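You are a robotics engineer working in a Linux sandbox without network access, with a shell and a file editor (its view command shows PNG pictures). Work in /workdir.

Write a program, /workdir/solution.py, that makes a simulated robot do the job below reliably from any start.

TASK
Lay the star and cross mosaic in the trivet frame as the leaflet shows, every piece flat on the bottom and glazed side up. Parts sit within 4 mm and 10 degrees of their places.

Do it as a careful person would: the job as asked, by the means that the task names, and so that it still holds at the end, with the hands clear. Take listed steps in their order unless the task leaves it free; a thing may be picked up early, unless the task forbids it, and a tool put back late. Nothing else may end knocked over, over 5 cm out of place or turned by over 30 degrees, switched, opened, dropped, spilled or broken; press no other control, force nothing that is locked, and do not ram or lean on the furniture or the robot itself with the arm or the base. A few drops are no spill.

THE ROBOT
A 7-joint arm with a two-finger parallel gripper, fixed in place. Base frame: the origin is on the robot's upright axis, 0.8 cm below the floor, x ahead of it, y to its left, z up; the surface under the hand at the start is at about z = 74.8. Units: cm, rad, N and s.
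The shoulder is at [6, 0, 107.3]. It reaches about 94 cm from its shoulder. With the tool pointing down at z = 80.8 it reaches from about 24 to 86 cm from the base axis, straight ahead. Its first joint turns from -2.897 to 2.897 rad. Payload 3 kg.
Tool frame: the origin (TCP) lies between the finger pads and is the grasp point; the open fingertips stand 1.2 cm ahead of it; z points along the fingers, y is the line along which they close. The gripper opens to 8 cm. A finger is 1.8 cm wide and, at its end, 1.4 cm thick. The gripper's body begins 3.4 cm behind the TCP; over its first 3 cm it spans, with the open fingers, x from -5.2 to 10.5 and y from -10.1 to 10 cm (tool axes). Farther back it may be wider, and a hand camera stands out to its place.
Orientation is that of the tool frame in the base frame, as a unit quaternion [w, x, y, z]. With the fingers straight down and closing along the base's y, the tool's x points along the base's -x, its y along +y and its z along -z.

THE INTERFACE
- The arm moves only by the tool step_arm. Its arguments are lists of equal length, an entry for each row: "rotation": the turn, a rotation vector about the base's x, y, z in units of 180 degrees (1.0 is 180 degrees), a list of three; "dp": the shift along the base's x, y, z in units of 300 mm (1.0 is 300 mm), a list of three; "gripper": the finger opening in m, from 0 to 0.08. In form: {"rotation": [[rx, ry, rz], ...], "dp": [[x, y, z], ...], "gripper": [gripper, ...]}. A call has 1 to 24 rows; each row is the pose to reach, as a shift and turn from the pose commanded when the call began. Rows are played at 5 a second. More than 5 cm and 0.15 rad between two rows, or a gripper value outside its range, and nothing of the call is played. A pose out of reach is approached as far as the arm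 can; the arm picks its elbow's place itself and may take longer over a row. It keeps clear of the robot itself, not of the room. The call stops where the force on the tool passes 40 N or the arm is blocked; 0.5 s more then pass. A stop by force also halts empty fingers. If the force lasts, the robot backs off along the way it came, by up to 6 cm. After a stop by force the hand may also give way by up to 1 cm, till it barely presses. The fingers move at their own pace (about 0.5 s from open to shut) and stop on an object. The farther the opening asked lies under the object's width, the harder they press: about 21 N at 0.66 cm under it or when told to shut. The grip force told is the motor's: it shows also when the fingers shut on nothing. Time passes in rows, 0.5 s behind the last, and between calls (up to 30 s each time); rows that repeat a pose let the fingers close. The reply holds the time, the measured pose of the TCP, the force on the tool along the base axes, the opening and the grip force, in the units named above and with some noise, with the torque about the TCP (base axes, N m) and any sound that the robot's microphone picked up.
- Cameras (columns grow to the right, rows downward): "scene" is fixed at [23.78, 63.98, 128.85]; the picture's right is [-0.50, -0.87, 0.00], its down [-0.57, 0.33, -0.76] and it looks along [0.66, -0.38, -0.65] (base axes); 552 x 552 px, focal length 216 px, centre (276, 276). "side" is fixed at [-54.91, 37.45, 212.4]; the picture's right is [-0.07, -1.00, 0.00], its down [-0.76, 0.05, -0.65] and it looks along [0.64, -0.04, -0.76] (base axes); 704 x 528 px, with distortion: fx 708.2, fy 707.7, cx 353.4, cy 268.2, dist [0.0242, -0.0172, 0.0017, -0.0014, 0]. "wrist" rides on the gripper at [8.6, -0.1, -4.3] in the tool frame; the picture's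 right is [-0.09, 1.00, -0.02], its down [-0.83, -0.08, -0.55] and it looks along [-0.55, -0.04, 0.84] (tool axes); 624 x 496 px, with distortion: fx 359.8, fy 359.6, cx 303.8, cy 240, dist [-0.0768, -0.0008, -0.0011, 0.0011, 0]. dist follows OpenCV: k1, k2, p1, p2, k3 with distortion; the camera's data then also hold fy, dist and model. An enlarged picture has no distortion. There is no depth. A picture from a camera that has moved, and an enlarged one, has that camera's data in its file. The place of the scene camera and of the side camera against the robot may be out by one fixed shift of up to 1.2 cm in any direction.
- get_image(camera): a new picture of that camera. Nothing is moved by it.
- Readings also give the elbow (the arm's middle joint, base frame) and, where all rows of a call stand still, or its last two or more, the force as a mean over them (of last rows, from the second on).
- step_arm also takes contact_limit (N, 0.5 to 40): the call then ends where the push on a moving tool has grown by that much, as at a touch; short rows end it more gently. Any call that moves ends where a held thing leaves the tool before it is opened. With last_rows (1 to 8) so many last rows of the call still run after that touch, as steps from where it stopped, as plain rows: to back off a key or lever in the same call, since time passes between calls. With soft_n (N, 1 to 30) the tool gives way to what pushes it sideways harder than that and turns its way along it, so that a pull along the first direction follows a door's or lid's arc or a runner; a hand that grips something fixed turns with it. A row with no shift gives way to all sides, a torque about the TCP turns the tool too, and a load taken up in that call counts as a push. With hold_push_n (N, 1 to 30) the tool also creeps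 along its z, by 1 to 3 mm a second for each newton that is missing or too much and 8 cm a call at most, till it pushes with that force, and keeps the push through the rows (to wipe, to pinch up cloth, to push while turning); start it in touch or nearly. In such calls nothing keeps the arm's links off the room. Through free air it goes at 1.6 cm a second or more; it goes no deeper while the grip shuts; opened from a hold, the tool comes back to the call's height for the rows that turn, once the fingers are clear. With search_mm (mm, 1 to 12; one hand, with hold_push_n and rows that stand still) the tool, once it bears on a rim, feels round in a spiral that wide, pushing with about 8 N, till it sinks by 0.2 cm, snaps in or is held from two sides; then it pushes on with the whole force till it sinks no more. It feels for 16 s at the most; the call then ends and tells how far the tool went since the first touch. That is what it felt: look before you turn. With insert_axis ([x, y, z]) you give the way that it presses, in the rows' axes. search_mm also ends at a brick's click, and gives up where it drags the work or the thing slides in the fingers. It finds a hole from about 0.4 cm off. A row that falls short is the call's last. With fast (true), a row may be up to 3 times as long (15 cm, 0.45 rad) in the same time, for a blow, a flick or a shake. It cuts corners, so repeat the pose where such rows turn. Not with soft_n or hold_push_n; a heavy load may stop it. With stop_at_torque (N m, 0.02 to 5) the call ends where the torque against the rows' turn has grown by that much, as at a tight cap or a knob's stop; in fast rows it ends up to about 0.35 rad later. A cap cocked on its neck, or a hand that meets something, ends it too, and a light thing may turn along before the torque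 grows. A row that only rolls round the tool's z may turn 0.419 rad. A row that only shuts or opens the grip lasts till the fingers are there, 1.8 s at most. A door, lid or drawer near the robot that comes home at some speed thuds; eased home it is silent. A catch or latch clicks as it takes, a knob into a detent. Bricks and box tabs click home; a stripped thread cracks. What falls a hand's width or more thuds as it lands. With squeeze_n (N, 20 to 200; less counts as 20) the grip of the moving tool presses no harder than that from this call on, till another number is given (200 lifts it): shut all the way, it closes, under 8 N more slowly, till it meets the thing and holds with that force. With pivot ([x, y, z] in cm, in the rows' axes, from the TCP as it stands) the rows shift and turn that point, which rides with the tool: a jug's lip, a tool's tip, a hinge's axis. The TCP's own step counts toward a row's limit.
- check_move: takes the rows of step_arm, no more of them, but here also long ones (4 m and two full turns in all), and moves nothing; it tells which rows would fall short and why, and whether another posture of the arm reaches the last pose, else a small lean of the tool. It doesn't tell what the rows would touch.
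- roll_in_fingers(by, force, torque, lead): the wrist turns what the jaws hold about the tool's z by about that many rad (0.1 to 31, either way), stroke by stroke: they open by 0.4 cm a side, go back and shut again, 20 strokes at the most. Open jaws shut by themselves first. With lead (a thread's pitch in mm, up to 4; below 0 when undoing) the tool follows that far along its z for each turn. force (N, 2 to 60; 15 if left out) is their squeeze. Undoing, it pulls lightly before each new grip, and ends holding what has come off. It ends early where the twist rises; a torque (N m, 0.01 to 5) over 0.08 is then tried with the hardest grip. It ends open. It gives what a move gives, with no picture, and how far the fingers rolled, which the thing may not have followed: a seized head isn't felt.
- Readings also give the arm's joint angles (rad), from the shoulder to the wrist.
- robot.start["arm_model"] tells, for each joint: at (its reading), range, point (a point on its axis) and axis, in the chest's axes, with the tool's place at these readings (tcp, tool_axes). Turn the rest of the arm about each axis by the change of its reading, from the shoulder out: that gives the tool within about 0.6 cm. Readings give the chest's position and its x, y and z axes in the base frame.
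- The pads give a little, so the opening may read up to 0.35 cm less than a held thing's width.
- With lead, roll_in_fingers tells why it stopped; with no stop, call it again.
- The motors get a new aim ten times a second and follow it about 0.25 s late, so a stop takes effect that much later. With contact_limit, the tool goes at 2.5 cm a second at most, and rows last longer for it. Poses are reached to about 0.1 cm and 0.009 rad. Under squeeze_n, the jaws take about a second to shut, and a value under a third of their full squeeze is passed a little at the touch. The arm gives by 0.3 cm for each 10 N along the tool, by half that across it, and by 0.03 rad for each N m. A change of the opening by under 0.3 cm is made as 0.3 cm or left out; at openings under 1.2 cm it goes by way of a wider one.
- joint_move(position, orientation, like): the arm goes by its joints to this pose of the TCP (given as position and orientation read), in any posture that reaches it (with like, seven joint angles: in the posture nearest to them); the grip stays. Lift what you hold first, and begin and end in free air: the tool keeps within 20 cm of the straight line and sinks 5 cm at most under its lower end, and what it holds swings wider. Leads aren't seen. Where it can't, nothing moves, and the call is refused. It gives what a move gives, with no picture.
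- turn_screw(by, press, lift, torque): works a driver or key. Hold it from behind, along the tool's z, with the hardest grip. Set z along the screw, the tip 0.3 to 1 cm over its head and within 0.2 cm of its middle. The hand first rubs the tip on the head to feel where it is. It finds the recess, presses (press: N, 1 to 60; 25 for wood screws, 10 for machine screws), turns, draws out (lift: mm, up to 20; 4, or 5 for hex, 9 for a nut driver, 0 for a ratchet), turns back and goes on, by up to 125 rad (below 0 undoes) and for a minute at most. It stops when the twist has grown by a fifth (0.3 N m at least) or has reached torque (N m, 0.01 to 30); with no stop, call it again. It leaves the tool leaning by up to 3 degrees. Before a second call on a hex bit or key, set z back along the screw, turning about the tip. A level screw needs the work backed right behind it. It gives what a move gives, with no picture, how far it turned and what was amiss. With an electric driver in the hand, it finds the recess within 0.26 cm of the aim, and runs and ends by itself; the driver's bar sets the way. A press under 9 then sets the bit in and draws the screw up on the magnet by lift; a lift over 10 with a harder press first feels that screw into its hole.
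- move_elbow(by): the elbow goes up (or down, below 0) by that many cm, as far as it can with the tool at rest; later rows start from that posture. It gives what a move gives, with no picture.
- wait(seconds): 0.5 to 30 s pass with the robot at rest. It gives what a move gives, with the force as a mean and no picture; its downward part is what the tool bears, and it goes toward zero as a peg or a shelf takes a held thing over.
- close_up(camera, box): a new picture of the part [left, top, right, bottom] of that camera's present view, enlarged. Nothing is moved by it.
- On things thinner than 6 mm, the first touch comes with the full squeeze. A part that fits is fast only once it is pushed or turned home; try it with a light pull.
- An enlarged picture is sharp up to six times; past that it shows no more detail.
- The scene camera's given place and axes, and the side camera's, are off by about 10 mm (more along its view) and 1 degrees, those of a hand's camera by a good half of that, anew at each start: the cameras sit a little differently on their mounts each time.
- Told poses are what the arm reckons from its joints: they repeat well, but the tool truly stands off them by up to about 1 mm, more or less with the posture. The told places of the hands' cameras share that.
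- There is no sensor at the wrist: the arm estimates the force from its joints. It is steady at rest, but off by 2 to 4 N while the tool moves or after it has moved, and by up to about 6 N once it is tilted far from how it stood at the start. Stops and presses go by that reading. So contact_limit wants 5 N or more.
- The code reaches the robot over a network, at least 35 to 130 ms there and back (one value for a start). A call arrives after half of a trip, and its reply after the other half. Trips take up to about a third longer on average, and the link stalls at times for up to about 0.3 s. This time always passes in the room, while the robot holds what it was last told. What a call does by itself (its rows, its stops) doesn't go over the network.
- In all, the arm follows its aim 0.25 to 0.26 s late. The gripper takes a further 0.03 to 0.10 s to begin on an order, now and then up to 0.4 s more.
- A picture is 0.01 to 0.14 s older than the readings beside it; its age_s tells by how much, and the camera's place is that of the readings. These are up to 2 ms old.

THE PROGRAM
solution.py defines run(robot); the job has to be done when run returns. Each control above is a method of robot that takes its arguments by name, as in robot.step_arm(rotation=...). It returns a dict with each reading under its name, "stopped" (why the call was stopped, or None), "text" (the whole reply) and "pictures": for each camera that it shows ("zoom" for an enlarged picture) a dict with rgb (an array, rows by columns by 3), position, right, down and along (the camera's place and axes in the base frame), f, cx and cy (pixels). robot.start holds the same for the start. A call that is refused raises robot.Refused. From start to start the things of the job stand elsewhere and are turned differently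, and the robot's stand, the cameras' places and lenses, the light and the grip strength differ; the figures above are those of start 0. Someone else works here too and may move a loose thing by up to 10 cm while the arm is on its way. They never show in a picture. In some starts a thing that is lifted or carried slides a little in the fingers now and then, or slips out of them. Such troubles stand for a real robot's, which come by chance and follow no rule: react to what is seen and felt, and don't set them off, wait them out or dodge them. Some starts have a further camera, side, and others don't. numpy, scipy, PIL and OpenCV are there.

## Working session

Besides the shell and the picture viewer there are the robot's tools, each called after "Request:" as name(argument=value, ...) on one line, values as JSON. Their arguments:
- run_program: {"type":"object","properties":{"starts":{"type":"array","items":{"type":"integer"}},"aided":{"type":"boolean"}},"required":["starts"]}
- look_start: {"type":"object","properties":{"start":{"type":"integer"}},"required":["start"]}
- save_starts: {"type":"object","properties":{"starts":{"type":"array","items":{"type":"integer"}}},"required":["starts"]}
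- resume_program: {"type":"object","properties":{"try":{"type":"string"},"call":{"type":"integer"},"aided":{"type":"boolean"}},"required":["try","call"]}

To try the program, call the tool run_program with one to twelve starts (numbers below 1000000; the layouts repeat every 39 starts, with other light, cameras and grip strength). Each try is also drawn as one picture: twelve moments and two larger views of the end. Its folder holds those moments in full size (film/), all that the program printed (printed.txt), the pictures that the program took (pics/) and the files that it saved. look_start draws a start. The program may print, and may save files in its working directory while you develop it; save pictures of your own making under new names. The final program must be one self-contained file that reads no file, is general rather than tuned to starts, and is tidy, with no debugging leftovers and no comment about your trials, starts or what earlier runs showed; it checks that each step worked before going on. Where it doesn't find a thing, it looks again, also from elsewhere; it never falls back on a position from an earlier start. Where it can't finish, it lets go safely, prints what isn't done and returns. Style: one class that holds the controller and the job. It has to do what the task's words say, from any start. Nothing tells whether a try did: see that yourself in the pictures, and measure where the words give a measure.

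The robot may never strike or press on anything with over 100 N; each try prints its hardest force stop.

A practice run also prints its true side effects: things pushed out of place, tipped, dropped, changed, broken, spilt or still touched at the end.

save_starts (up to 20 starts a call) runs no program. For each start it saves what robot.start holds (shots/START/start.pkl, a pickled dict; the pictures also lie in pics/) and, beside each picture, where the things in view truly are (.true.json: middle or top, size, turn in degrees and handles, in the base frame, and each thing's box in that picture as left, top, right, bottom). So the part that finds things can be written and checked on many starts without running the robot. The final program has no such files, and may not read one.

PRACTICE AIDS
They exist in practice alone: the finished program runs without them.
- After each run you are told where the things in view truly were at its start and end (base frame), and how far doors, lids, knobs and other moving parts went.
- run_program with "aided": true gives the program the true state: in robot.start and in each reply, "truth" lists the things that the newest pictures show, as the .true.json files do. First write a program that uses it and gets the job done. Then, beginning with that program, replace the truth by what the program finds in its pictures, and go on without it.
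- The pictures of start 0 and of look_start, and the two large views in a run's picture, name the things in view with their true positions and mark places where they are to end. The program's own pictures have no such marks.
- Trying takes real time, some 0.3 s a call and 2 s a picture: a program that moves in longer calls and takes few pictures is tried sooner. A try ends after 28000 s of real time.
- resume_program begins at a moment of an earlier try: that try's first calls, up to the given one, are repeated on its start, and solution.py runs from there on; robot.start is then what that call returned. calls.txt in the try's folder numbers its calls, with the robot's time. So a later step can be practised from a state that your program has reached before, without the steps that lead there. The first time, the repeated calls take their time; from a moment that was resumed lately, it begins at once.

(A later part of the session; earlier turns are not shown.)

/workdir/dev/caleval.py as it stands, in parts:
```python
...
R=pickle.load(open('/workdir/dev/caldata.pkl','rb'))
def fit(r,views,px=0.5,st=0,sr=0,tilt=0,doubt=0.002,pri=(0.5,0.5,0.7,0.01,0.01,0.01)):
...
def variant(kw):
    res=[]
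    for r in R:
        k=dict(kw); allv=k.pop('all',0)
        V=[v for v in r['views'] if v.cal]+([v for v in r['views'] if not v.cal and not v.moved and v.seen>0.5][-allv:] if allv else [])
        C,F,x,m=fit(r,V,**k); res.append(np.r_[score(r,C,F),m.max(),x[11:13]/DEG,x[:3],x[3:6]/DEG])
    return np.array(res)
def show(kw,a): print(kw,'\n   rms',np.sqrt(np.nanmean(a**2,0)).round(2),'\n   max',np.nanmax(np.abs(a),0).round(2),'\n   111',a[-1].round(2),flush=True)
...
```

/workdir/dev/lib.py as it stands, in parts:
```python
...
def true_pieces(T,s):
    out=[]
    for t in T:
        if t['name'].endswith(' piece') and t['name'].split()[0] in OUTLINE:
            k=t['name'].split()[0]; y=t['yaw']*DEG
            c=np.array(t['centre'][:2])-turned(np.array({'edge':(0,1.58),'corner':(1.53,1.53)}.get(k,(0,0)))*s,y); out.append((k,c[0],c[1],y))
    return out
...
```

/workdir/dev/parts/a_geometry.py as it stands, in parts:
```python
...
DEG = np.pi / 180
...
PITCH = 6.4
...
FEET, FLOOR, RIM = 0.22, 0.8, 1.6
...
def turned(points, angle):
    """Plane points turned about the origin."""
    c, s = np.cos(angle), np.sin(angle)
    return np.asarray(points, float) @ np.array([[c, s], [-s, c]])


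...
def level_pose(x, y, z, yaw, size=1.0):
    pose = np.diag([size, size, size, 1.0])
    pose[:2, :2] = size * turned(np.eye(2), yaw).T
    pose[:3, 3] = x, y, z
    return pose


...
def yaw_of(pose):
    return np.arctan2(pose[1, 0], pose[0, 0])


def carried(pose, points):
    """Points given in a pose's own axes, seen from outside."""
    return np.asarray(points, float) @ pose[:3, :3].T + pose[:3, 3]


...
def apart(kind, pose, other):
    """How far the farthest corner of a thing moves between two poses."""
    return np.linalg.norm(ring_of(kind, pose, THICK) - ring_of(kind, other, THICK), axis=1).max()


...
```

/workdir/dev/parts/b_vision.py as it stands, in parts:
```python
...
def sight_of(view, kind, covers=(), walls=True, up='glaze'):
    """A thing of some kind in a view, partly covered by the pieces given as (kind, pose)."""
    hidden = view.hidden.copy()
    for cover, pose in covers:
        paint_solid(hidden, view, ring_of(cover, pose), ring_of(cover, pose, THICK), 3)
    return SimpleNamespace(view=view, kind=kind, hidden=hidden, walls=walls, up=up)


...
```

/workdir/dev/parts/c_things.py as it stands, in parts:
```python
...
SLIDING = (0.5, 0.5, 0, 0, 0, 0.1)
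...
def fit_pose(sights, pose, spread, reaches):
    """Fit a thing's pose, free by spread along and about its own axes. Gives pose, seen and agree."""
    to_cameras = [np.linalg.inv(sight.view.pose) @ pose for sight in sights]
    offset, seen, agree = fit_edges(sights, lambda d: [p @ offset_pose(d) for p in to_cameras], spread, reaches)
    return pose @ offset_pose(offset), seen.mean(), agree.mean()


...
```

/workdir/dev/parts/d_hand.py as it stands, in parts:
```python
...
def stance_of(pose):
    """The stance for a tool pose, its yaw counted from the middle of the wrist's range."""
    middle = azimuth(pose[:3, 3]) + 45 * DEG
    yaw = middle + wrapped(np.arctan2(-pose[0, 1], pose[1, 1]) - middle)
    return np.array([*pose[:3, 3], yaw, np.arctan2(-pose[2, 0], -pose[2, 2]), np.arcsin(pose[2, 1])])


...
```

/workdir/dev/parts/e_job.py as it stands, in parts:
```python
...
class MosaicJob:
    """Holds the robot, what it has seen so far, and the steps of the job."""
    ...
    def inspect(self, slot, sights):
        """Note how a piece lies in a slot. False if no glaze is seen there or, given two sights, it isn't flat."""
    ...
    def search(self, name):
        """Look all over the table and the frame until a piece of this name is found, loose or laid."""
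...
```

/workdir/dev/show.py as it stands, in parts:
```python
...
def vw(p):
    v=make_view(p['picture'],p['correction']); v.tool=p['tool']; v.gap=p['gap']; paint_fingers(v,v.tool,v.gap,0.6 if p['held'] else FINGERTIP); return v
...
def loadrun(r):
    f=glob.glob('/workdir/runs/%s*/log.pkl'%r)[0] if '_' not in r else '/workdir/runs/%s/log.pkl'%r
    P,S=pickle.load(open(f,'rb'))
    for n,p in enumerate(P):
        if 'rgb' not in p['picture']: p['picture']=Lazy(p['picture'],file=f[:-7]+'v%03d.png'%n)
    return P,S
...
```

```bash
cd /workdir && cat > dev/cal2.py <<'E'
exec(open('/workdir/dev/caleval.py').read())
np.set_printoptions(precision=2)
a=variant({}); b=variant(dict(px=0.2,st=0.05,sr=0.002,tilt=0.005))
for i in np.argsort(-np.nan_to_num(a[:,0]))[:12]: print(R[i]['run'].ljust(14),a[i,:7],b[i,:9],'f',R[i]['views'][0].focal)
print(np.nanpercentile(a[:,0],[10,50,75,90]),np.nanpercentile(b[:,0],[10,50,75,90]))
r=R[-1]; C,F,x,m=fit(r,[v for v in r['views'] if v.cal],px=0.2,st=0.05,sr=0.002)
log=open('/workdir/runs/%s/log.txt'%r['run']).read().split('\n')
for v in r['views'][:60]:
    k=[i for i,l in enumerate(log) if l.endswith('snap view%d'%v.i)][0]; j=[l for l in log[:k] if ' j [' in l or 'move_elbow' in l][-1].split('[')[-1]
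    Q=np.linalg.inv(level_pose(*F[:3,3],0))@v.told@C@v.incam
    print(v.i,'%.2f'%v.seen,int(v.held),'pos mm',10*Q[:3,3],'tilt',Q[:2,2]/DEG,'yaw %.2f'%((yaw_of(Q)-yaw_of(F))/DEG),(stance_of(v.tool)[3:5]/DEG).round(),j)
E
python dev/cal2.py | cut -c1-190
```

```text
037_start111   [ 2.57  9.81  0.3   1.08 -1.45 -0.61  0.57] [ 1.65  5.01  0.28  0.73 -0.68 -0.23  0.02  0.26  0.26] f [307.1 306. ]
030_start30    [ 2.16  3.29  0.24  0.4   0.12 -0.12  0.33] [ 2.46  5.89  0.2   0.47  0.4   0.24  0.02 -0.16  0.04] f [277.3 278.1]
031_start21    [ 1.18  1.95  0.09  0.2  -0.32  0.2   0.17] [ 0.64  1.06  0.06  0.11 -0.41  0.03  0.02 -0.05  0.03] f [279.7 278.3]
031_start10    [ 1.18  1.79  0.08  0.23  0.26 -0.09  0.23] [ 0.45  0.75  0.05  0.09  0.    0.01  0.02  0.08 -0.02] f [271.9 272.7]
030_start21    [ 1.11  1.58  0.09  0.16 -0.25  0.19  0.11] [ 0.79  1.08  0.08  0.14 -0.4   0.14  0.02 -0.05  0.05] f [279.7 278.3]
028_start62    [ 1.1   3.7   0.17  0.43 -0.17 -0.43  0.12] [ 0.68  2.19  0.13  0.31  0.06 -0.36  0.02 -0.02 -0.14] f [278.2 278.3]
028_start63    [ 1.02  3.24  0.11  0.26 -0.62  0.16  0.13] [ 0.42  1.19  0.1   0.26 -0.24  0.19  0.03 -0.03 -0.03] f [264.5 263.7]
022_start49    [ 0.83  1.59  0.09  0.15 -0.24  0.01  0.19] [ 0.67  1.18  0.07  0.18 -0.27 -0.15  0.02  0.01  0.06] f [281.9 281.5]
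030_start10    [ 0.83  1.21  0.06  0.11  0.14 -0.    0.24] [ 0.38  0.52  0.06  0.1  -0.06  0.06  0.03  0.07 -0.  ] f [271.9 272.7]
021_start33    [ 0.83  1.82  0.17  0.46 -0.31  1.01  0.2 ] [ 0.78  1.8   0.15  0.43 -0.54  0.82  0.02 -0.02  0.06] f [329.5 330.1]
037_start102   [ 0.81  2.01  0.12  0.27  0.27 -0.22  0.15] [ 0.34  0.83  0.09  0.2  -0.11 -0.01  0.04  0.11 -0.  ] f [286.2 286.9]
030_start6     [0.81 1.42 0.1  0.2  0.51 0.01 0.27] [ 0.83  1.35  0.08  0.16  0.33  0.08  0.02  0.15 -0.05] f [301.9 302. ]
[0.3  0.51 0.72 0.97] [0.32 0.43 0.55 0.73]
4 1.00 0 pos mm [-0.95  0.61  0.69] tilt [ 0.24 -0.45] yaw -0.03 [-65.   0.] 0.64, 0.35, -0.29, 2.08, 0.15, 0.74, 1.38]
5 1.00 0 pos mm [-0.44  1.95  1.49] tilt [ 0.19 -0.57] yaw 0.09 [  0. -25.] 0.31, 0.73, -0.08, 1.20, 0.15, 1.64, 0.21]
6 1.00 0 pos mm [-0.04  0.34  1.21] tilt [ 0.06 -0.34] yaw -0.04 [180. -20.] 0.14, 0.25, 0.24, 2.35, -0.70, 0.28, -2.13]
7 1.00 0 pos mm [0.82 0.76 1.18] tilt [-0.04 -0.32] yaw -0.03 [121.  -0.] 0.13, 0.39, 0.23, 1.92, -0.11, 0.84, -1.69]
8 0.80 0 pos mm [-0.03  0.02  0.55] tilt [ 0.04 -0.21] yaw -0.08 [60. -0.] 0.32, 0.58, 0.05, 1.85, -0.05, 0.72, -0.65]
17 1.00 0 pos mm [0.83 0.88 2.32] tilt [-0.04 -0.5 ] yaw -0.02 [-50. -36.] 0.13, 0.66, -0.09, 1.52, 0.55, 1.41, 0.69]
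19 0.98 0 pos mm [-2.93  0.45 -0.39] tilt [ 0.26 -0.28] yaw 0.08 [102. -36.] 0.60, 0.33, 0.25, 2.06, -0.61, 1.25, -0.59]
20 0.42 0 pos mm [-0.72  0.94  1.33] tilt [ 0.06 -0.27] yaw -0.02 [-17. -36.] 0.28, 0.48, -0.05, 1.91, 0.33, 1.34, 0.35]
25 1.00 0 pos mm [-1.39  1.49 -0.51] tilt [ 0.41 -0.44] yaw 0.05 [ 85. -36.] 0.62, 0.82, -0.01, 1.24, -0.46, 1.52, -0.75]
39 0.98 0 pos mm [0.94 0.65 1.83] tilt [-0.05 -0.41] yaw -0.05 [-65. -36.] 0.24, 0.56, -0.21, 1.79, 0.75, 1.20, 0.75]
53 0.51 0 pos mm [ 0.18  0.64 -0.09] tilt [-0.4   0.53] yaw -0.37 [-65. -36.] 0.41, 0.22, -0.12, 2.23, 0.81, 0.97, 0.85]
54 0.52 0 pos mm [-2.87  1.96 -0.96] tilt [ 0.51 -0.31] yaw 0.01 [ 86. -36.] 0.77, 0.80, 0.10, 1.36, -0.43, 1.53, -0.49]
57 0.72 1 pos mm [ 0.7  -0.38  0.33] tilt [-0.08 -0.19] yaw -0.14 [57. -0.] 0.09, 0.61, 0.15, 1.97, -0.16, 0.57, -0.65]
59 0.86 0 pos mm [ 0.66 -0.15  0.94] tilt [-0.12 -0.15] yaw -0.06 [57. -0.] 0.07, 0.49, 0.18, 1.97, -0.13, 0.69, -0.67]
66 0.76 1 pos mm [-0.8  -0.64  0.43] tilt [ 0.23 -0.26] yaw -0.13 [-34.   0.] 0.33, 0.46, 0.03, 2.25, -0.04, 0.43, 0.98]
68 0.84 0 pos mm [-0.89 -0.29  0.56] tilt [ 0.22 -0.31] yaw -0.06 [-34.   0.] 0.28, 0.30, 0.07, 2.28, -0.04, 0.56, 0.97]
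71 0.86 0 pos mm [-2.94  0.52 -0.51] tilt [ 0.26 -0.29] yaw 0.10 [103. -36.] 0.41, 0.33, 0.45, 2.08, -0.66, 1.26, -0.55]
72 0.35 0 pos mm [-0.49  1.08  1.63] tilt [0.33 0.64] yaw -0.30 [-17. -36.] 0.09, 0.47, 0.15, 1.93, 0.25, 1.31, 0.41]
75 0.36 1 pos mm [-0.8   0.2  -0.22] tilt [ 0.28 -0.15] yaw -0.14 [-33.  -0.] 0.58, 0.65, -0.11, 1.88, 0.12, 0.61, 0.97]
77 0.64 0 pos mm [-0.92  0.66  0.06] tilt [ 0.33 -0.31] yaw -0.08 [-33.  -1.] 0.58, 0.54, -0.12, 1.88, 0.10, 0.73, 0.98]
79 0.56 0 pos mm [-1.17  0.4  -0.13] tilt [ 0.31 -0.3 ] yaw -0.09 [-30.  -0.] 0.58, 0.54, -0.11, 1.93, 0.09, 0.68, 0.95]
83 0.54 1 pos mm [0.53 0.91 0.25] tilt [ 0.01 -0.41] yaw -0.03 [146.   0.] 0.04, 0.82, 0.36, 1.63, -0.39, 0.76, -1.97]
85 0.74 0 pos mm [0.47 1.47 0.64] tilt [-0.04 -0.39] yaw -0.05 [147.   0.] 0.04, 0.71, 0.38, 1.64, -0.33, 0.85, -2.01]
87 0.68 0 pos mm [0.82 0.96 0.79] tilt [-0.1  -0.46] yaw -0.07 [143.  -0.] 0.03, 0.73, 0.37, 1.64, -0.33, 0.83, -1.96]
91 0.59 1 pos mm [-0.09 -0.67  0.45] tilt [-0.11 -0.12] yaw -0.11 [57. -0.] 0.20, 0.54, 0.11, 2.11, -0.12, 0.51, -0.59]
93 0.62 0 pos mm [ 0.35 -0.39  0.67] tilt [ 0.02 -0.16] yaw -0.09 [57.  1.] 0.16, 0.40, 0.15, 2.14, -0.09, 0.60, -0.63]
97 0.57 1 pos mm [-0.7  -0.37 -0.17] tilt [ 0.26 -0.29] yaw -0.08 [-34.   0.] 0.56, 0.56, -0.14, 2.07, 0.14, 0.53, 0.92]
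99 0.63 0 pos mm [-0.82  0.12  0.2 ] tilt [ 0.38 -0.3 ] yaw -0.10 [-33.   0.] 0.58, 0.42, -0.15, 2.10, 0.10, 0.63, 0.92]
101 0.31 0 pos mm [-2.68 -0.02 -1.94] tilt [ 0.73 -0.14] yaw -0.09 [-25.  -0.] 0.86, 0.44, -0.04, 2.15, 0.04, 0.56, 1.22]
103 0.58 1 pos mm [0.88 0.28 0.76] tilt [-0.12 -0.38] yaw -0.12 [146.  -0.] -0.06, 0.71, 0.38, 1.85, -0.40, 0.65, -2.00]
105 0.60 0 pos mm [0.61 1.01 1.12] tilt [-0.1  -0.35] yaw -0.08 [147.  -0.] -0.10, 0.59, 0.43, 1.86, -0.35, 0.76, -2.04]
111 0.43 0 pos mm [-0.61  0.6   0.43] tilt [ 0.4  -0.34] yaw -0.14 [-34.  -0.] 0.39, 0.57, 0.01, 1.83, -0.00, 0.74, 1.00]
113 0.32 0 pos mm [-0.94 -2.25  0.42] tilt [0.07 0.11] yaw 0.02 [18.  0.] 0.11, 0.13, 0.14, 2.68, -0.04, 0.33, -0.03]
117 0.42 0 pos mm [-0.13  0.01  0.6 ] tilt [ 0.05 -0.26] yaw -0.07 [34.  0.] 0.19, 0.58, 0.17, 1.81, -0.14, 0.76, -0.16]
121 0.32 1 pos mm [-0.3  -0.5   0.54] tilt [ 0.07 -0.14] yaw -0.05 [34. -0.] 0.20, 0.53, 0.16, 2.15, -0.17, 0.48, -0.11]
123 0.55 0 pos mm [-0.49 -0.4   0.62] tilt [ 0.07 -0.19] yaw -0.02 [35. -0.] 0.17, 0.36, 0.20, 2.17, -0.13, 0.62, -0.14]
125 0.31 0 pos mm [ 1.32 -1.54  1.27] tilt [-0.1  -0.39] yaw -0.17 [32.  0.] -0.19, 0.56, 0.09, 1.95, -0.07, 0.64, -0.62]
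126 0.43 0 pos mm [0.15 0.53 1.53] tilt [ 0.42 -0.69] yaw 0.13 [ 62. -36.] 0.15, 0.83, 0.01, 1.22, -0.50, 1.51, -0.79]
130 0.39 1 pos mm [ 0.47 -0.48  0.37] tilt [ 0.   -0.13] yaw -0.09 [34.  0.] 0.18, 0.61, 0.10, 1.98, -0.10, 0.56, -0.25]
132 0.47 0 pos mm [ 0.33 -0.2   0.45] tilt [ 0.04 -0.16] yaw -0.03 [35.  1.] 0.16, 0.45, 0.12, 2.02, -0.09, 0.66, -0.27]
138 0.47 0 pos mm [-0.49  0.14  0.4 ] tilt [ 0.1  -0.23] yaw -0.06 [35. -1.] 0.30, 0.49, 0.13, 1.95, -0.11, 0.71, -0.10]
141 0.36 0 pos mm [-1.28  1.28  0.45] tilt [ 0.3  -0.56] yaw 0.05 [ 20. -36.] 0.28, 0.59, 0.14, 1.60, -0.03, 1.58, 0.08]
142 0.45 0 pos mm [-2.15 -0.76 -0.34] tilt [ 0.34 -0.14] yaw -0.04 [140. -36.] 0.46, 0.12, 0.36, 2.52, -1.05, 0.80, -0.75]
145 0.39 1 pos mm [-0.27 -0.47 -0.05] tilt [ 0.17 -0.15] yaw -0.09 [11.  0.] 0.45, 0.61, -0.09, 1.98, 0.10, 0.56, 0.09]
147 0.61 0 pos mm [-0.43 -0.11  0.35] tilt [ 0.17 -0.23] yaw -0.06 [12.  0.] 0.46, 0.46, -0.10, 2.00, 0.07, 0.67, 0.10]
149 0.57 0 pos mm [1.16 1.14 1.83] tilt [-0.08 -0.48] yaw -0.05 [-48. -36.] 0.17, 0.69, -0.14, 1.48, 0.56, 1.45, 0.67]
163 0.55 0 pos mm [-1.59  1.1  -0.77] tilt [ 0.41 -0.35] yaw -0.04 [102. -36.] 0.60, 0.70, 0.05, 1.55, -0.63, 1.26, -0.83]
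179 0.57 0 pos mm [-1.14  0.38  0.14] tilt [ 0.24 -0.29] yaw -0.02 [162. -36.] 0.32, 0.19, 0.21, 2.35, -1.31, 0.51, -1.15]
193 0.65 0 pos mm [0.97 0.77 1.86] tilt [-0.02 -0.47] yaw -0.03 [-48. -36.] 0.08, 0.70, -0.01, 1.53, 0.50, 1.36, 0.69]
207 0.72 0 pos mm [0.72 0.28 1.82] tilt [ 0.01 -0.33] yaw -0.06 [-78. -36.] 0.08, 0.39, -0.04, 2.00, 0.76, 1.03, 0.90]
221 0.72 0 pos mm [-0.87  1.08 -0.55] tilt [ 0.36 -0.38] yaw 0.07 [ 72. -36.] 0.49, 1.03, 0.14, 0.95, -0.50, 1.69, -0.59]
235 0.57 0 pos mm [-1.7   1.35 -0.46] tilt [ 0.42 -0.36] yaw 0.01 [102. -36.] 0.49, 0.67, 0.21, 1.53, -0.71, 1.35, -0.80]
249 0.64 0 pos mm [0.9  0.21 1.55] tilt [-0.03 -0.31] yaw -0.09 [-78. -36.] 0.09, 0.44, -0.03, 2.00, 0.79, 0.98, 0.87]
263 0.50 0 pos mm [-1.01 -0.13  0.38] tilt [ 0.31 -0.26] yaw -0.11 [-58.  -0.] 0.56, 0.33, -0.17, 2.29, 0.12, 0.53, 1.31]
265 0.39 0 pos mm [-0.2   0.04  0.6 ] tilt [ 0.26 -0.4 ] yaw -0.12 [-66.   0.] 0.45, 0.49, -0.22, 2.02, 0.16, 0.64, 1.27]
267 0.34 0 pos mm [-0.73  0.7   0.34] tilt [ 0.33 -0.34] yaw -0.12 [-37.  -0.] 0.48, 0.61, -0.09, 1.80, 0.07, 0.74, 1.00]
269 0.62 0 pos mm [0.59 1.26 2.22] tilt [-0.1  -0.53] yaw -0.01 [-36. -36.] 0.07, 0.80, 0.04, 1.27, 0.37, 1.56, 0.64]
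270 0.55 0 pos mm [-2.02  1.1   0.38] tilt [ 0.48 -0.23] yaw 0.03 [144. -36.] 0.35, 0.12, 0.37, 2.14, -0.85, 0.93, -1.25]
271 0.61 0 pos mm [-1.35  0.38 -0.29] tilt [ 0.29 -0.22] yaw -0.03 [143. -36.] 0.34, 0.31, 0.30, 2.16, -1.08, 0.80, -1.04]
285 0.67 0 pos mm [0.75 1.43 2.06] tilt [ 0.02 -0.52] yaw -0.01 [-36. -36.] 0.07, 0.82, 0.05, 1.32, 0.38, 1.50, 0.62]
```

```bash
cd /workdir && OMP_NUM_THREADS=1 OPENBLAS_NUM_THREADS=1 python dev/caleval.py "[dict(px=0.2,st=0.03,sr=0.001),dict(px=0.2,st=0.03,sr=0.002),dict(px=0.1,st=0.03,sr=0.001),dict(px=0.2,st=0.03,sr=0.001,tilt=0.002),dict(px=0.2,st=0.03,sr=0.002,tilt=0.002),dict(px=0.1,st=0.04,sr=0.0015,tilt=0.002),dict(px=0.2,st=0.04,sr=0.0015,tilt=0.002,pri=(0.35,0.35,0.7,0.006,0.006,0.006)),dict(px=0.2,st=0.04,sr=0.0015,pri=(0.35,0.35,0.7,0.006,0.006,0.006)),dict(px=0.2,st=0.02,sr=0.0015,tilt=0.002,pri=(0.35,0.35,0.7,0.006,0.006,0.006))]" | cut -c1-110
cat > dev/cal3.py <<'E'
exec(open('/workdir/dev/caleval.py').read())
np.set_printoptions(precision=2)
K=dict(px=0.2,st=0.04,sr=0.0015,tilt=0.002,pri=(0.35,0.35,0.7,0.006,0.006,0.006)); out=[]
for r in R:
    V=[v for v in r['views'] if v.cal]
    _,F0,_,_=fit(r,V[:4],doubt=1.5); _,F1,x1,m1=fit(r,V[:4],doubt=1.5,**K); _,F2,x2,m2=fit(r,V,**K)
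    n=lambda x:np.abs(x[13:].reshape(-1,6)/([0.04]*3+[0.0015]*3)).max()
    out.append((F0[2,3]-r['table'],F1[2,3]-r['table'],n(x1),n(x2),m1.max(),m2.max()))
out=np.array(out); print(np.sqrt((out**2).mean(0)),np.abs(out).max(0)); print(np.sort(out[:,3])[-8:])
E
python dev/cal3.py
```

```text
        scatter max | resid max | yaw size% | px tiltx tilty | mount
{'px': 0.2, 'st': 0.03, 'sr': 0.001} 
   rms [0.67 1.65 0.1  0.26 0.35 0.21 0.05 0.   0.   0.34 0.33 0.73 0.35 0.3  0.29] 
   max [3.22 7.69 0.28 0.7  0.79 0.64 0.16 0.   0.   0.89 0.93 1.98 0.94 0.67 0.72] 
   111 [ 1.58  4.24  0.28  0.7  -0.46 -0.19  0.16  0.    0.    0.1   0.93 -0.67  0.19  0.36 -0.01]
{'px': 0.2, 'st': 0.03, 'sr': 0.002} 
   rms [0.65 1.63 0.1  0.27 0.36 0.21 0.04 0.   0.   0.34 0.33 0.73 0.34 0.3  0.27] 
   max [2.74 6.9  0.28 0.77 0.79 0.62 0.1  0.   0.   0.88 0.92 1.98 0.94 0.67 0.66] 
   111 [ 1.75  4.43  0.28  0.77 -0.36 -0.1   0.1   0.    0.    0.08  0.91 -0.69  0.16  0.4  -0.1 ]
{'px': 0.1, 'st': 0.03, 'sr': 0.001} 
   rms [0.67 1.64 0.1  0.27 0.36 0.21 0.03 0.   0.   0.34 0.33 0.73 0.35 0.32 0.32] 
   max [2.95 7.03 0.28 0.77 0.75 0.6  0.09 0.   0.   0.91 0.92 1.99 0.95 0.75 0.8 ] 
   111 [ 1.74  4.39  0.28  0.77 -0.42 -0.13  0.09  0.    0.    0.08  0.91 -0.68  0.15  0.39 -0.04]
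{'px': 0.2, 'st': 0.03, 'sr': 0.001, 'tilt': 0.002} 
   rms [0.6  1.57 0.1  0.26 0.35 0.21 0.03 0.07 0.06 0.34 0.33 0.73 0.35 0.3  0.29] 
   max [2.59 5.81 0.28 0.73 0.82 0.64 0.06 0.23 0.22 0.87 0.93 1.98 0.96 0.67 0.72] 
   111 [ 1.72  5.53  0.28  0.73 -0.82 -0.17  0.05  0.23  0.22  0.12  0.87 -0.67  0.06  0.23  0.32]
{'px': 0.2, 'st': 0.03, 'sr': 0.002, 'tilt': 0.002} 
   rms [0.6  1.54 0.1  0.26 0.36 0.21 0.03 0.06 0.05 0.34 0.33 0.73 0.34 0.3  0.27] 
   max [2.49 6.09 0.28 0.77 0.81 0.63 0.05 0.2  0.18 0.86 0.93 1.98 0.95 0.67 0.67] 
   111 [ 1.59  4.06  0.28  0.77 -0.51 -0.13  0.04  0.2   0.18  0.1   0.88 -0.68  0.08  0.35  0.04]
{'px': 0.1, 'st': 0.04, 'sr': 0.0015, 'tilt': 0.002} 
   rms [0.59 1.55 0.1  0.27 0.35 0.22 0.01 0.07 0.06 0.34 0.33 0.73 0.34 0.32 0.31] 
   max [2.6  5.95 0.28 0.74 0.79 0.7  0.03 0.23 0.24 0.88 0.93 1.96 0.96 0.74 0.78] 
   111 [ 1.64  4.78  0.28  0.74 -0.65 -0.18  0.02  0.23  0.24  0.1   0.87 -0.66  0.05  0.31  0.17]
{'px': 0.2, 'st': 0.04, 'sr': 0.0015, 'tilt': 0.002, 'pri': (0.35, 0.35, 0.7, 0.006, 0.006, 0.006)} 
   rms [0.65 1.68 0.1  0.27 0.38 0.21 0.03 0.07 0.05 0.34 0.33 0.73 0.34 0.28 0.21] 
   max [2.52 6.21 0.28 0.72 0.95 0.73 0.05 0.22 0.2  0.83 0.92 1.96 0.94 0.66 0.54] 
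   111 [ 1.64  4.99  0.28  0.72 -0.67 -0.22  0.04  0.22  0.2   0.11  0.87 -0.66  0.06  0.29  0.19]
{'px': 0.2, 'st': 0.04, 'sr': 0.0015, 'pri': (0.35, 0.35, 0.7, 0.006, 0.006, 0.006)} 
   rms [0.7  1.75 0.1  0.27 0.38 0.21 0.04 0.   0.   0.34 0.33 0.72 0.34 0.28 0.21] 
   max [2.96 7.44 0.28 0.71 0.93 0.72 0.12 0.   0.   0.85 0.92 1.96 0.93 0.66 0.55] 
   111 [ 1.66  4.45  0.28  0.71 -0.49 -0.2   0.12  0.    0.    0.09  0.91 -0.66  0.16  0.35  0.02]
{'px': 0.2, 'st': 0.02, 'sr': 0.0015, 'tilt': 0.002, 'pri': (0.35, 0.35, 0.7, 0.006, 0.006, 0.006)} 
   rms [0.63 1.63 0.1  0.27 0.37 0.2  0.03 0.07 0.05 0.34 0.33 0.73 0.34 0.28 0.22] 
   max [2.37 5.88 0.27 0.72 0.9  0.59 0.06 0.22 0.19 0.84 0.93 1.99 0.94 0.66 0.58] 
   111 [ 1.58  4.29  0.27  0.72 -0.59 -0.11  0.05  0.22  0.19  0.11  0.88 -0.68  0.08  0.31  0.11]
[0.06 0.07 0.51 0.56 0.03 0.03] [0.13 0.23 1.77 1.93 0.05 0.05]
[0.61 0.63 0.66 0.67 0.69 0.73 0.8  1.93]
```

```bash
cd /workdir && cat > dev/cal4.py <<'E'
exec(open('/workdir/dev/show.py').read()); exec(open('/workdir/dev/caleval.py').read())
import re
from multiprocessing import Pool
K=dict(px=0.2,st=0.03,sr=0.002,tilt=0.002)
VAR=eval(sys.argv[1])
q=np.arange(4)*90*DEG
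PL=[('corner',turned([-PITCH,-PITCH],a),a) for a in q]+[('edge',turned([0,-PITCH],a),a) for a in q]
def th(T): return T['things'] if isinstance(T,dict) else T
def one(r):
    P,S=loadrun(r['run']); log=open('/workdir/runs/%s/log.txt'%r['run']).read().split('\n')
    if not any('SCORE' in l for l in log): return None
    C,F,_,_=fit(r,[v for v in r['views'] if v.cal],**K); res=[]
    ins=[(int(l.split(' [view')[0].split()[-1]),[int(x) for x in re.findall(r'view(\d+)',l)]) for l in log if ' inspect ' in l]
    last=ins[-13:]; slots=S['slots']; cache={}
    glances={k:v[0] for k,v in ins if len(v)==1}
    def V(i,C):
        if i not in cache: cache[i]=vw(P[i])
        v=copy.copy(cache[i]); v.pose=v.told@C; return v
    for new,spread in VAR:
        c,f0=(C,F) if new else (r['correction'],r['frame']); size=f0[2,2]
        def loc(i,laid):
            p=P[i]; g=P[i+1]['frame']; g=level_pose(*g[:2,3],f0[2,3],yaw_of(g)+yaw_of(f0)-yaw_of(r['frame']),size); v=V(i,c)
            cov=laid+([(p['held'][0],p['tool']@p['held'][1])] if p['held'] else [])
            return fit_pose([sight_of(v,'frame',cov)],g,spread,(0.45,0.25,0.15,0.1))
        held=[carried(loc(v.i,P[v.i]['laid'])[0],[0,0,RIM])[:2] for v in r['views'] if v.held and not v.moved]
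        scat=10*np.sqrt(((held-f0[:2,3])**2).sum(1).mean()) if len(held)>4 else np.nan
        wide=[last[0][1][k]-1 for k in (0,1)]; fr=[loc(i,P[i]['laid']) for i in wide]
        def est(k,i,frame):
            v=V(i,c); v.pose=np.linalg.inv(frame)@v.pose; s=sight_of(v,slots[k].kind,walls=False)
            return s,fit_pose([s],slots[k].lies,SLIDING,(0.3,0.2,0.15,0.1))[0]
        d=[];ag=[];gl=[];tr=[]
        T=th(P[wide[1]]['truth'])
        for k,vs in last:
            (s0,a),(s1,b)=[est(k,i,f[0]) for i,f in zip(vs,fr)]; kind=slots[k].kind
            both,_,agree=fit_pose([s0,s1],slots[k].lies,SLIDING,(0.3,0.2,0.15,0.1)); d.append(10*apart(kind,a,b)); ag.append(agree)
            if k in glances:
                i=glances[k]; gl.append(10*apart(kind,est(k,i,loc(i-1,P[i+1]['laid'])[0])[1],both))
        res.append((scat,min(f[2] for f in fr),np.mean(d),np.max(d),np.mean(ag),np.min(ag),np.median(gl)))
    return r['run'],np.array(res)
if __name__=='__main__':
    cv2.setNumThreads(1); np.set_printoptions(precision=3)
    O=[o for o in Pool(2).map(one,R) if o]; A=np.array([o[1] for o in O]); print(len(O),'held scatter, frame agree, two-view diff mean,max, agree mean,min, glance diff')
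    for k,v in enumerate(VAR): print(v,'\n  mean',np.nanmean(A[:,k],0),'\n  min ',np.nanmin(A[:,k],0),'\n  max ',np.nanmax(A[:,k],0),'\n  111 ',A[-1,k])
E
time OMP_NUM_THREADS=1 OPENBLAS_NUM_THREADS=1 python dev/cal4.py "[(0,(.5,.5,.03,0,0,.05)),(1,(.5,.5,.03,0,0,.05)),(1,(.5,.5,.06,.002,.002,.05)),(1,(.5,.5,.12,.004,.004,.05)),(1,(.5,.5,.12,0,0,.05))]"
```

```text
multiprocessing.pool.RemoteTraceback: 
"""
Traceback (most recent call last):
  File "/workdir/dev/cal4.py", line 34, in one
    (s0,a),(s1,b)=[est(k,i,f[0]) for i,f in zip(vs,fr)]; kind=slots[k].kind
                   ~~~^^^^^^^^^^
  File "/workdir/dev/cal4.py", line 30, in est
    return s,fit_pose([s],slots[k].lies,SLIDING,(0.3,0.2,0.15,0.1))[0]
             ~~~~~~~~^^^^^^^^^^^^^^^^^^^^^^^^^^^^^^^^^^^^^^^^^^^^^^
  File "/workdir/dev/parts/c_things.py", line 8, in fit_pose
    to_cameras = [np.linalg.inv(sight.view.pose) @ pose for sight in sights]
                  ~~~~~~~~~~~~~~~~~~~~~~~~~~~~~~~^~~~~~
ValueError: matmul: Input operand 1 does not have enough dimensions (has 0, gufunc core with signature (n?,k),(k,m?)->(n?,m?) requires 1)
"""

The above exception was the direct cause of the following exception:

Traceback (most recent call last):
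  File "/workdir/dev/cal4.py", line 42, in <module>
    O=[o for o in Pool(2).map(one,R) if o]; A=np.array([o[1] for o in O]); print(len(O),'held scatter, frame agree, two-view diff mean,max, agree mean,min, glance diff')
                  ~~~~~~~~~~~^^^^^^^
ValueError: matmul: Input operand 1 does not have enough dimensions (has 0, gufunc core with signature (n?,k),(k,m?)->(n?,m?) requires 1)

real	2m32.142s
user	4m40.273s
sys	0m1.998s
```

```bash
cd /workdir && sed -i "s/if not any('SCORE' in l for l in log): return None/if not any('SCORE' in l for l in log) or any(s.lies is None for s in S['slots']): return None/" dev/cal4.py && time OMP_NUM_THREADS=1 OPENBLAS_NUM_THREADS=1 python dev/cal4.py "[(0,(.5,.5,.03,0,0,.05)),(1,(.5,.5,.03,0,0,.05)),(1,(.5,.5,.06,.002,.002,.05)),(1,(.5,.5,.12,.004,.004,.05)),(1,(.5,.5,.12,0,0,.05))]"
```

```text
53 held scatter, frame agree, two-view diff mean,max, agree mean,min, glance diff
(0, (0.5, 0.5, 0.03, 0, 0, 0.05)) 
  mean [0.474 0.984 0.281 0.616 0.905 0.787 0.194] 
  min  [0.182 0.92  0.124 0.207 0.846 0.684 0.094] 
  max  [2.098 0.995 0.456 1.219 0.94  0.89  0.46 ] 
  111  [2.098 0.94  0.412 0.861 0.858 0.704 0.46 ]
(1, (0.5, 0.5, 0.03, 0, 0, 0.05)) 
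  mean [0.364 0.985 0.282 0.619 0.905 0.791 0.182] 
  min  [0.188 0.928 0.126 0.197 0.854 0.692 0.089] 
  max  [0.956 0.996 0.446 1.233 0.94  0.9   0.326] 
  111  [0.956 0.962 0.35  0.805 0.867 0.712 0.273]
(1, (0.5, 0.5, 0.06, 0.002, 0.002, 0.05)) 
  mean [0.354 0.987 0.284 0.626 0.904 0.793 0.178] 
  min  [0.185 0.928 0.131 0.234 0.852 0.7   0.082] 
  max  [0.947 0.997 0.465 1.256 0.939 0.897 0.352] 
  111  [0.947 0.959 0.33  0.788 0.871 0.724 0.242]
(1, (0.5, 0.5, 0.12, 0.004, 0.004, 0.05)) 
  mean [0.366 0.988 0.279 0.638 0.904 0.792 0.175] 
  min  [0.187 0.928 0.145 0.252 0.852 0.695 0.09 ] 
  max  [0.963 0.998 0.464 1.261 0.94  0.902 0.344] 
  111  [0.963 0.963 0.307 0.752 0.878 0.727 0.204]
(1, (0.5, 0.5, 0.12, 0, 0, 0.05)) 
  mean [0.366 0.987 0.292 0.642 0.903 0.79  0.185] 
  min  [0.187 0.928 0.149 0.22  0.848 0.691 0.086] 
  max  [0.987 0.998 0.482 1.28  0.939 0.896 0.365] 
  111  [0.987 0.962 0.338 0.786 0.875 0.727 0.257]
real	2m50.525s
user	5m25.689s
sys	0m1.475s
```

```bash
cd /workdir && cat > dev/cal5.py <<'E'
exec(open('/workdir/dev/show.py').read()); exec(open('/workdir/dev/caleval.py').read())
import re
from multiprocessing import Pool
K=dict(px=0.2,st=0.03,sr=0.002,tilt=0.002); r=R[-1]
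P,S=loadrun(r['run']); log=open('/workdir/runs/%s/log.txt'%r['run']).read().split('\n')
C,F,_,_=fit(r,[v for v in r['views'] if v.cal],**K)
revs=[[int(x) for x in re.findall(r'view(\d+)',l)] for l in log if ' inspect corner 0 ' in l and float(l.split()[0])>755]; revs=[v for v in revs if len(v)==2][:9]
def one(var):
    new,spread=var; c,f0=(C,F) if new else (r['correction'],r['frame']); out=[]
    job=MosaicJob.__new__(MosaicJob); job.wood=S['wood']
    def V(i): v=vw(P[i]); v.pose=v.told@c; return v
    for first in revs:
        fr=[fit_pose([sight_of(V(i-1),'frame',[(s.kind,f0@s.lies) for s in S['slots']])],f0,spread,(0.45,0.25,0.15,0.1)) for i in first]; bad=0; off=[]
        for k,slot in enumerate(copy.deepcopy(S['slots'])):
            ss=[]
            for i,f in zip(first,fr): v=V(i+k); v.pose=np.linalg.inv(f[0])@v.pose; ss.append(sight_of(v,slot.kind,walls=False))
            bad+=not job.inspect(slot,ss); off.append(apart(slot.kind,slot.lies,slot.place))
        out.append('%.2f/%d/%.1f'%(min(f[2] for f in fr),bad,10*max(off)))
    return ' '.join(out)
if __name__=='__main__':
    VAR=eval(sys.argv[1]); print('frame agree / rejected / worst off')
    for v,o in zip(VAR,Pool(2).imap(one,VAR)): print(v,o)
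E
time OMP_NUM_THREADS=1 OPENBLAS_NUM_THREADS=1 python dev/cal5.py "[(0,(.5,.5,.03,0,0,.05)),(1,(.5,.5,.03,0,0,.05)),(1,(.5,.5,.06,.002,.002,.05)),(1,(.5,.5,.12,.004,.004,.05)),(1,(.5,.5,.12,0,0,.05)),(0,(.5,.5,.12,.004,.004,.05)),(0,(.5,.5,.12,0,0,.05))]"
```

```text
frame agree / rejected / worst off
(0, (0.5, 0.5, 0.03, 0, 0, 0.05)) 0.61/0/1.7 0.78/1/1.3 0.75/1/1.3 0.81/0/1.7 0.68/0/2.4 0.78/0/1.5 0.76/0/2.3 0.72/0/2.1 0.83/0/1.8
(1, (0.5, 0.5, 0.03, 0, 0, 0.05)) 0.56/0/1.9 0.85/1/1.3 0.62/0/1.7 0.63/1/1.3 0.69/0/2.3 0.68/1/1.8 0.66/0/2.3 0.61/0/2.8 0.94/0/1.6
(1, (0.5, 0.5, 0.06, 0.002, 0.002, 0.05)) 0.92/0/2.2 0.97/0/1.7 0.94/0/1.9 0.92/0/1.6 0.95/0/2.1 0.94/0/2.0 0.93/0/2.1 0.94/0/1.7 0.97/0/1.7
(1, (0.5, 0.5, 0.12, 0.004, 0.004, 0.05)) 0.98/0/1.8 0.99/0/1.7 0.98/0/1.9 0.97/0/1.8 0.98/0/2.1 0.98/0/2.0 0.97/0/2.1 0.98/0/1.7 0.98/0/1.8
(1, (0.5, 0.5, 0.12, 0, 0, 0.05)) 0.98/0/1.8 0.97/0/1.7 0.97/0/1.9 0.98/0/1.8 0.97/0/2.1 0.97/0/2.0 0.96/0/2.1 0.97/0/1.7 0.97/0/1.7
(0, (0.5, 0.5, 0.12, 0.004, 0.004, 0.05)) 0.99/0/1.8 0.98/0/1.8 0.99/0/1.8 0.98/0/1.8 0.98/0/1.9 0.99/0/1.8 0.97/0/1.9 0.98/0/1.7 0.96/0/1.7
(0, (0.5, 0.5, 0.12, 0, 0, 0.05)) 0.98/0/1.8 0.97/0/1.8 0.98/0/1.8 0.98/0/1.7 0.98/0/1.8 0.98/0/1.7 0.96/0/1.8 0.97/0/1.7 0.94/0/1.6
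real	1m34.931s
user	2m43.576s
sys	0m1.096s
```

```bash
cd /workdir && python - <<'E'
import glob,re,numpy as np
out=[]
for f in sorted(glob.glob('runs/03[0-7]*/log.txt')+glob.glob('runs/028*/log.txt')):
    L=open(f).read().split('\n'); t=[l for l in L if 'fit_mount -> True 5' in l]
    if not t: continue
    table=float(re.findall(r'P\((\S+) (\S+) (\S+)',t[-1])[1][2])
    for i,l in enumerate(L):
        if ' slide <' in l and ' 0.80 y' in l and 'True' in l:
            z=float(re.findall(r'P\((\S+) (\S+) (\S+)',l)[1][2]); m=L[i-2]
            e=re.search(r'err \[(.*?)\]',m); F=re.search(r'F \[(.*?)\]',m)
            if e: out.append((float(e.group(1).split()[2]),10*(z-table),float(F.group(1).split(',')[2])))
a=np.array(out); print(len(a),'err z',a[:,0].mean().round(2),a[:,0].std().round(2),np.percentile(a[:,0],[0,5,25,50,75,100]))
print('frame-table',a[:,1].mean().round(2),a[:,1].std().round(2)); b=a[:,0]+a[:,1]; print('pinned',b.mean().round(2),b.std().round(2),np.percentile(b,[0,5,25,50,75,100]))
E
```

```text
63 err z 1.14 0.39 [-0.2    0.663  0.945  1.15   1.315  2.   ]
frame-table 7.89 0.45
pinned 9.03 0.56 [ 7.4    8.3    8.6    8.99   9.445 10.15 ]
```

```bash
cd /workdir && python - <<'E'
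import glob,re,numpy as np
out=[]
for f in sorted(glob.glob('runs/03[0-7]*/log.txt')+glob.glob('runs/028*/log.txt')):
    L=open(f).read().split('\n'); t=[l for l in L if 'fit_mount -> True 5' in l]
    if not t: continue
    table=float(re.findall(r'P\((\S+) (\S+) (\S+)',t[-1])[1][2])+0.8*float(t[-1].split()[-1])
    for i,l in enumerate(L):
        if ' slide <' in l and ' 0.80 y' in l and 'True' in l:
            z=float(re.findall(r'P\((\S+) (\S+) (\S+)',l)[1][2]); m=L[i-2]
            e=re.search(r'err \[(.*?)\]',m); F=re.search(r'F \[(.*?)\]',m)
            if e: out.append((float(e.group(1).split()[2]),10*(z-table),float(F.group(1).split(',')[2])))
            if e and not 0.6<out[-1][0]<1.8: print(f,out[-1],m[:70])
a=np.array(out); print(len(a),'err z',a[:,0].mean().round(2),a[:,0].std().round(2),np.percentile(a[:,0],[0,5,25,50,75,100]))
print('frame-table',a[:,1].mean().round(2),a[:,1].std().round(2)); b=a[:,0]+a[:,1]; print('pinned',b.mean().round(2),b.std().round(2),np.percentile(b,[0,5,25,50,75,100]))
E
```

```text
runs/028_start67/log.txt (-0.2, 0.07279999999994402, 0.7)  116.9 c86    move S(54.67 17.65 78.10 y41.0 l0.0 r0.0) err [ 0.15  0.
runs/032_start30/log.txt (-0.1, -0.1023999999999603, 2.5)  409.6 c262    move S(55.52 11.91 76.51 y33.9 l0.0 r0.0) err [ 0.42  0
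runs/033_start72/log.txt (0.4, -0.2096000000000231, 1.3)  126.5 c88    move S(55.55 19.63 77.94 y61.7 l0.0 r0.0) err [ 0.16 -0.
runs/037_start111/log.txt (2.0, -0.25840000000016516, 3.9)  384.3 c299    move S(70.64 23.24 77.79 y142.7 l0.0 r-0.0) err [0.29 0
runs/037_start111/log.txt (1.93, -0.8584000000000458, 4.1)  868.0 c768    move S(66.25 25.83 77.73 y-36.4 l0.0 r0.0) err [ 0.92 -
runs/037_start111/log.txt (2.0, -0.8584000000000458, 3.2) 1129.7 c1167    move S(71.37 23.01 77.87 y1.5 l10.0 r0.0) err [0.92 0.
runs/037_start111/log.txt (1.87, -0.8584000000000458, 4.7) 1142.4 c1176    move S(67.68 22.50 77.73 y0.7 l0.0 r0.0) err [ 1.3  -0
63 err z 1.14 0.39 [-0.2    0.663  0.945  1.15   1.315  2.   ]
frame-table -0.11 0.31
pinned 1.03 0.37 [-0.2024   0.19552  0.9276   1.0824   1.239    1.7416 ]
```

```bash
cd /workdir && cat > dev/cal6.py <<'E'
exec(open('/workdir/dev/show.py').read()); exec(open('/workdir/dev/caleval.py').read())
K=dict(px=0.2,st=0.03,sr=0.002,tilt=0.002); r=R[-1]
P,S=loadrun(r['run'])
C,F,_,_=fit(r,[v for v in r['views'] if v.cal],**K); ims=[]
for i,(x,y,a) in ((18,(45.50,20.35,12.7)),(61,(52.79,51.86,-13.3)),(70,(45.04,20.01,12.8))):
    T=P[i]['truth']; T=T['things'] if isinstance(T,dict) else T
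    tp=min([t for t in true_pieces(T,1.013) if t[0]=='corner'],key=lambda t:np.hypot(t[1]-x,t[2]-y)); print('true',np.round(tp[1:3],2),tp[3]/DEG)
    for c,f in ((r['correction'],r['frame']),(C,F)):
        v=vw(P[i]); v.pose=v.told@c; p0=level_pose(x,y,f[2,3],a*DEG,f[2,2]); s=sight_of(v,'corner')
        for sp in (SLIDING,(.5,.5,.1,0,0,.1)):
            p,seen,ag=fit_pose([s],p0,sp,(0.45,0.3,0.2,0.15,0.1)); print(i,p[:3,3].round(2),round(yaw_of(p)/DEG,1),round(ag,2),end=' | ')
        best=max((fit_pose([s],p0@level_pose(*sh,0,0),SLIDING,(0.45,0.3,0.2,0.15,0.1)) for sh in itertools.product((0,-.4,.4),repeat=2)),key=lambda f:f[2]); print('multi',best[0][:3,3].round(2),round(best[2],2))
E
python dev/cal6.py; grep -h -B1 "take .*-> False" runs/0[23]*/log.txt | grep "fit " | cut -c1-110
```

```text
true [45.27 19.72] 14.0
18 [45.17 20.26 74.68] 12.7 0.53 | 18 [45.17 20.26 74.67] 12.7 0.53 | multi [45.26 19.85 74.68] 0.95
18 [45.19 20.24 74.68] 13.6 0.53 | 18 [45.19 20.24 74.67] 13.6 0.53 | multi [45.28 19.84 74.68] 0.95
true [52.34 51.84] -13.0
61 [52.76 51.84 74.68] -13.4 0.5 | 61 [52.77 51.84 74.67] -13.4 0.5 | multi [52.33 51.9  74.68] 0.8
61 [52.76 51.82 74.68] -12.5 0.47 | 61 [52.76 51.82 74.67] -12.5 0.48 | multi [52.33 51.88 74.68] 0.8
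true [45.27 19.72] 14.0
70 [45.2  20.27 74.68] 12.9 0.49 | 70 [45.2  20.26 74.68] 12.9 0.49 | multi [45.29 19.85 74.68] 0.9
70 [45.31 19.85 74.68] 13.7 0.9 | 70 [45.3  19.86 74.66] 13.7 0.91 | multi [45.31 19.85 74.68] 0.9
 213.4 c168    fit corner [-1.15  0.83  0.    0.    0.   -0.07] [1.] [0.96]
  94.0 c61    fit corner [ 2.29 -0.88  0.    0.    0.   -0.08] [1.] [0.52]
 418.8 c325    fit star [ 0.15 -1.6   0.    0.    0.    0.03] [1.] [0.11]
 502.7 c400    fit star [1.39 4.21 0.   0.   0.   0.35] [1.] [0.02]
  99.0 c67    fit corner [ 3.28  2.09  0.    0.    0.   -0.04] [1.] [0.06]
 282.9 c207    fit edge [-0.96  1.51  0.    0.    0.   -0.01] [1.] [0.44]
  90.3 c59    fit corner [-0.54  0.82  0.75  0.02 -0.2   0.16] [1.] [0.59]
 114.2 c77    fit edge [ 0.13 -0.99  1.4   0.19  0.03 -0.01] [1.] [0.51]
 399.7 c285    fit corner [-1.03  0.88  0.    0.    0.   -0.03] [0.99] [0.97]
 135.6 c89    fit edge [-0.06  0.15  0.08 -0.01 -0.06  0.05] [1.] [0.54]
 290.0 c176    fit corner [-0.55  1.01  0.    0.    0.   -0.17] [1.] [0.57]
 314.4 c191    fit corner [-0.73  2.14  0.    0.    0.    0.  ] [1.] [0.58]
 374.5 c227    fit corner [ 1.12  0.07  0.    0.    0.   -0.14] [1.] [0.57]
 393.7 c240    fit corner [ 1.28 -0.1   0.    0.    0.    0.12] [1.] [0.58]
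 137.6 c86    fit corner [-2.63 -0.2   0.    0.    0.   -0.1 ] [1.] [0.55]
 159.6 c100    fit corner [-2.44 -0.16  0.    0.    0.   -0.14] [1.] [0.6]
 182.3 c114    fit corner [-2.15 -0.41  0.    0.    0.   -0.1 ] [1.] [0.58]
 204.7 c128    fit corner [-2.4  -0.47  0.    0.    0.   -0.  ] [1.] [0.6]
 227.0 c142    fit corner [-2.5  -0.34  0.    0.    0.   -0.11] [1.] [0.58]
 348.4 c221    fit edge [-0.47 -1.98  0.    0.    0.   -0.01] [1.] [0.52]
 361.6 c232    fit edge [ 0.37 -1.82  0.    0.    0.   -0.02] [1.] [0.52]
 374.5 c243    fit edge [-0.52 -1.79  0.    0.    0.   -0.06] [1.] [0.53]
 387.3 c254    fit edge [-0.26 -1.93  0.    0.    0.   -0.08] [1.] [0.54]
 375.3 c234    fit edge [ 0.55 -1.74  0.    0.    0.    0.05] [1.] [0.52]
 401.4 c252    fit edge [ 0.44 -1.6   0.    0.    0.    0.1 ] [1.] [0.53]
 427.8 c270    fit edge [ 0.75 -1.94  0.    0.    0.    0.06] [1.] [0.53]
 303.0 c183    fit edge [-0.43 -2.48  0.    0.    0.   -0.06] [1.] [0.54]
 322.4 c196    fit edge [-0.61 -1.92  0.    0.    0.   -0.08] [1.] [0.55]
 341.7 c209    fit edge [ 0.01 -3.05  0.    0.    0.    0.02] [1.] [0.51]
 360.8 c222    fit edge [-0.7  -2.22  0.    0.    0.   -0.09] [1.] [0.54]
 135.0 c96    fit corner [-1.63 -0.36  0.    0.    0.    0.1 ] [1.] [0.04]
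 319.2 c240    fit edge [-0.05 -0.05  0.    0.    0.    0.01] [1.] [0.]
  97.1 c65    fit corner [-3.33 -0.22  0.    0.    0.   -0.01] [1.] [0.53]
 211.6 c169    fit corner [-0.22 -0.22  0.    0.    0.   -0.01] [1.] [0.5]
 278.7 c218    fit corner [2.1  2.15 0.   0.   0.   0.02] [1.] [0.49]
```

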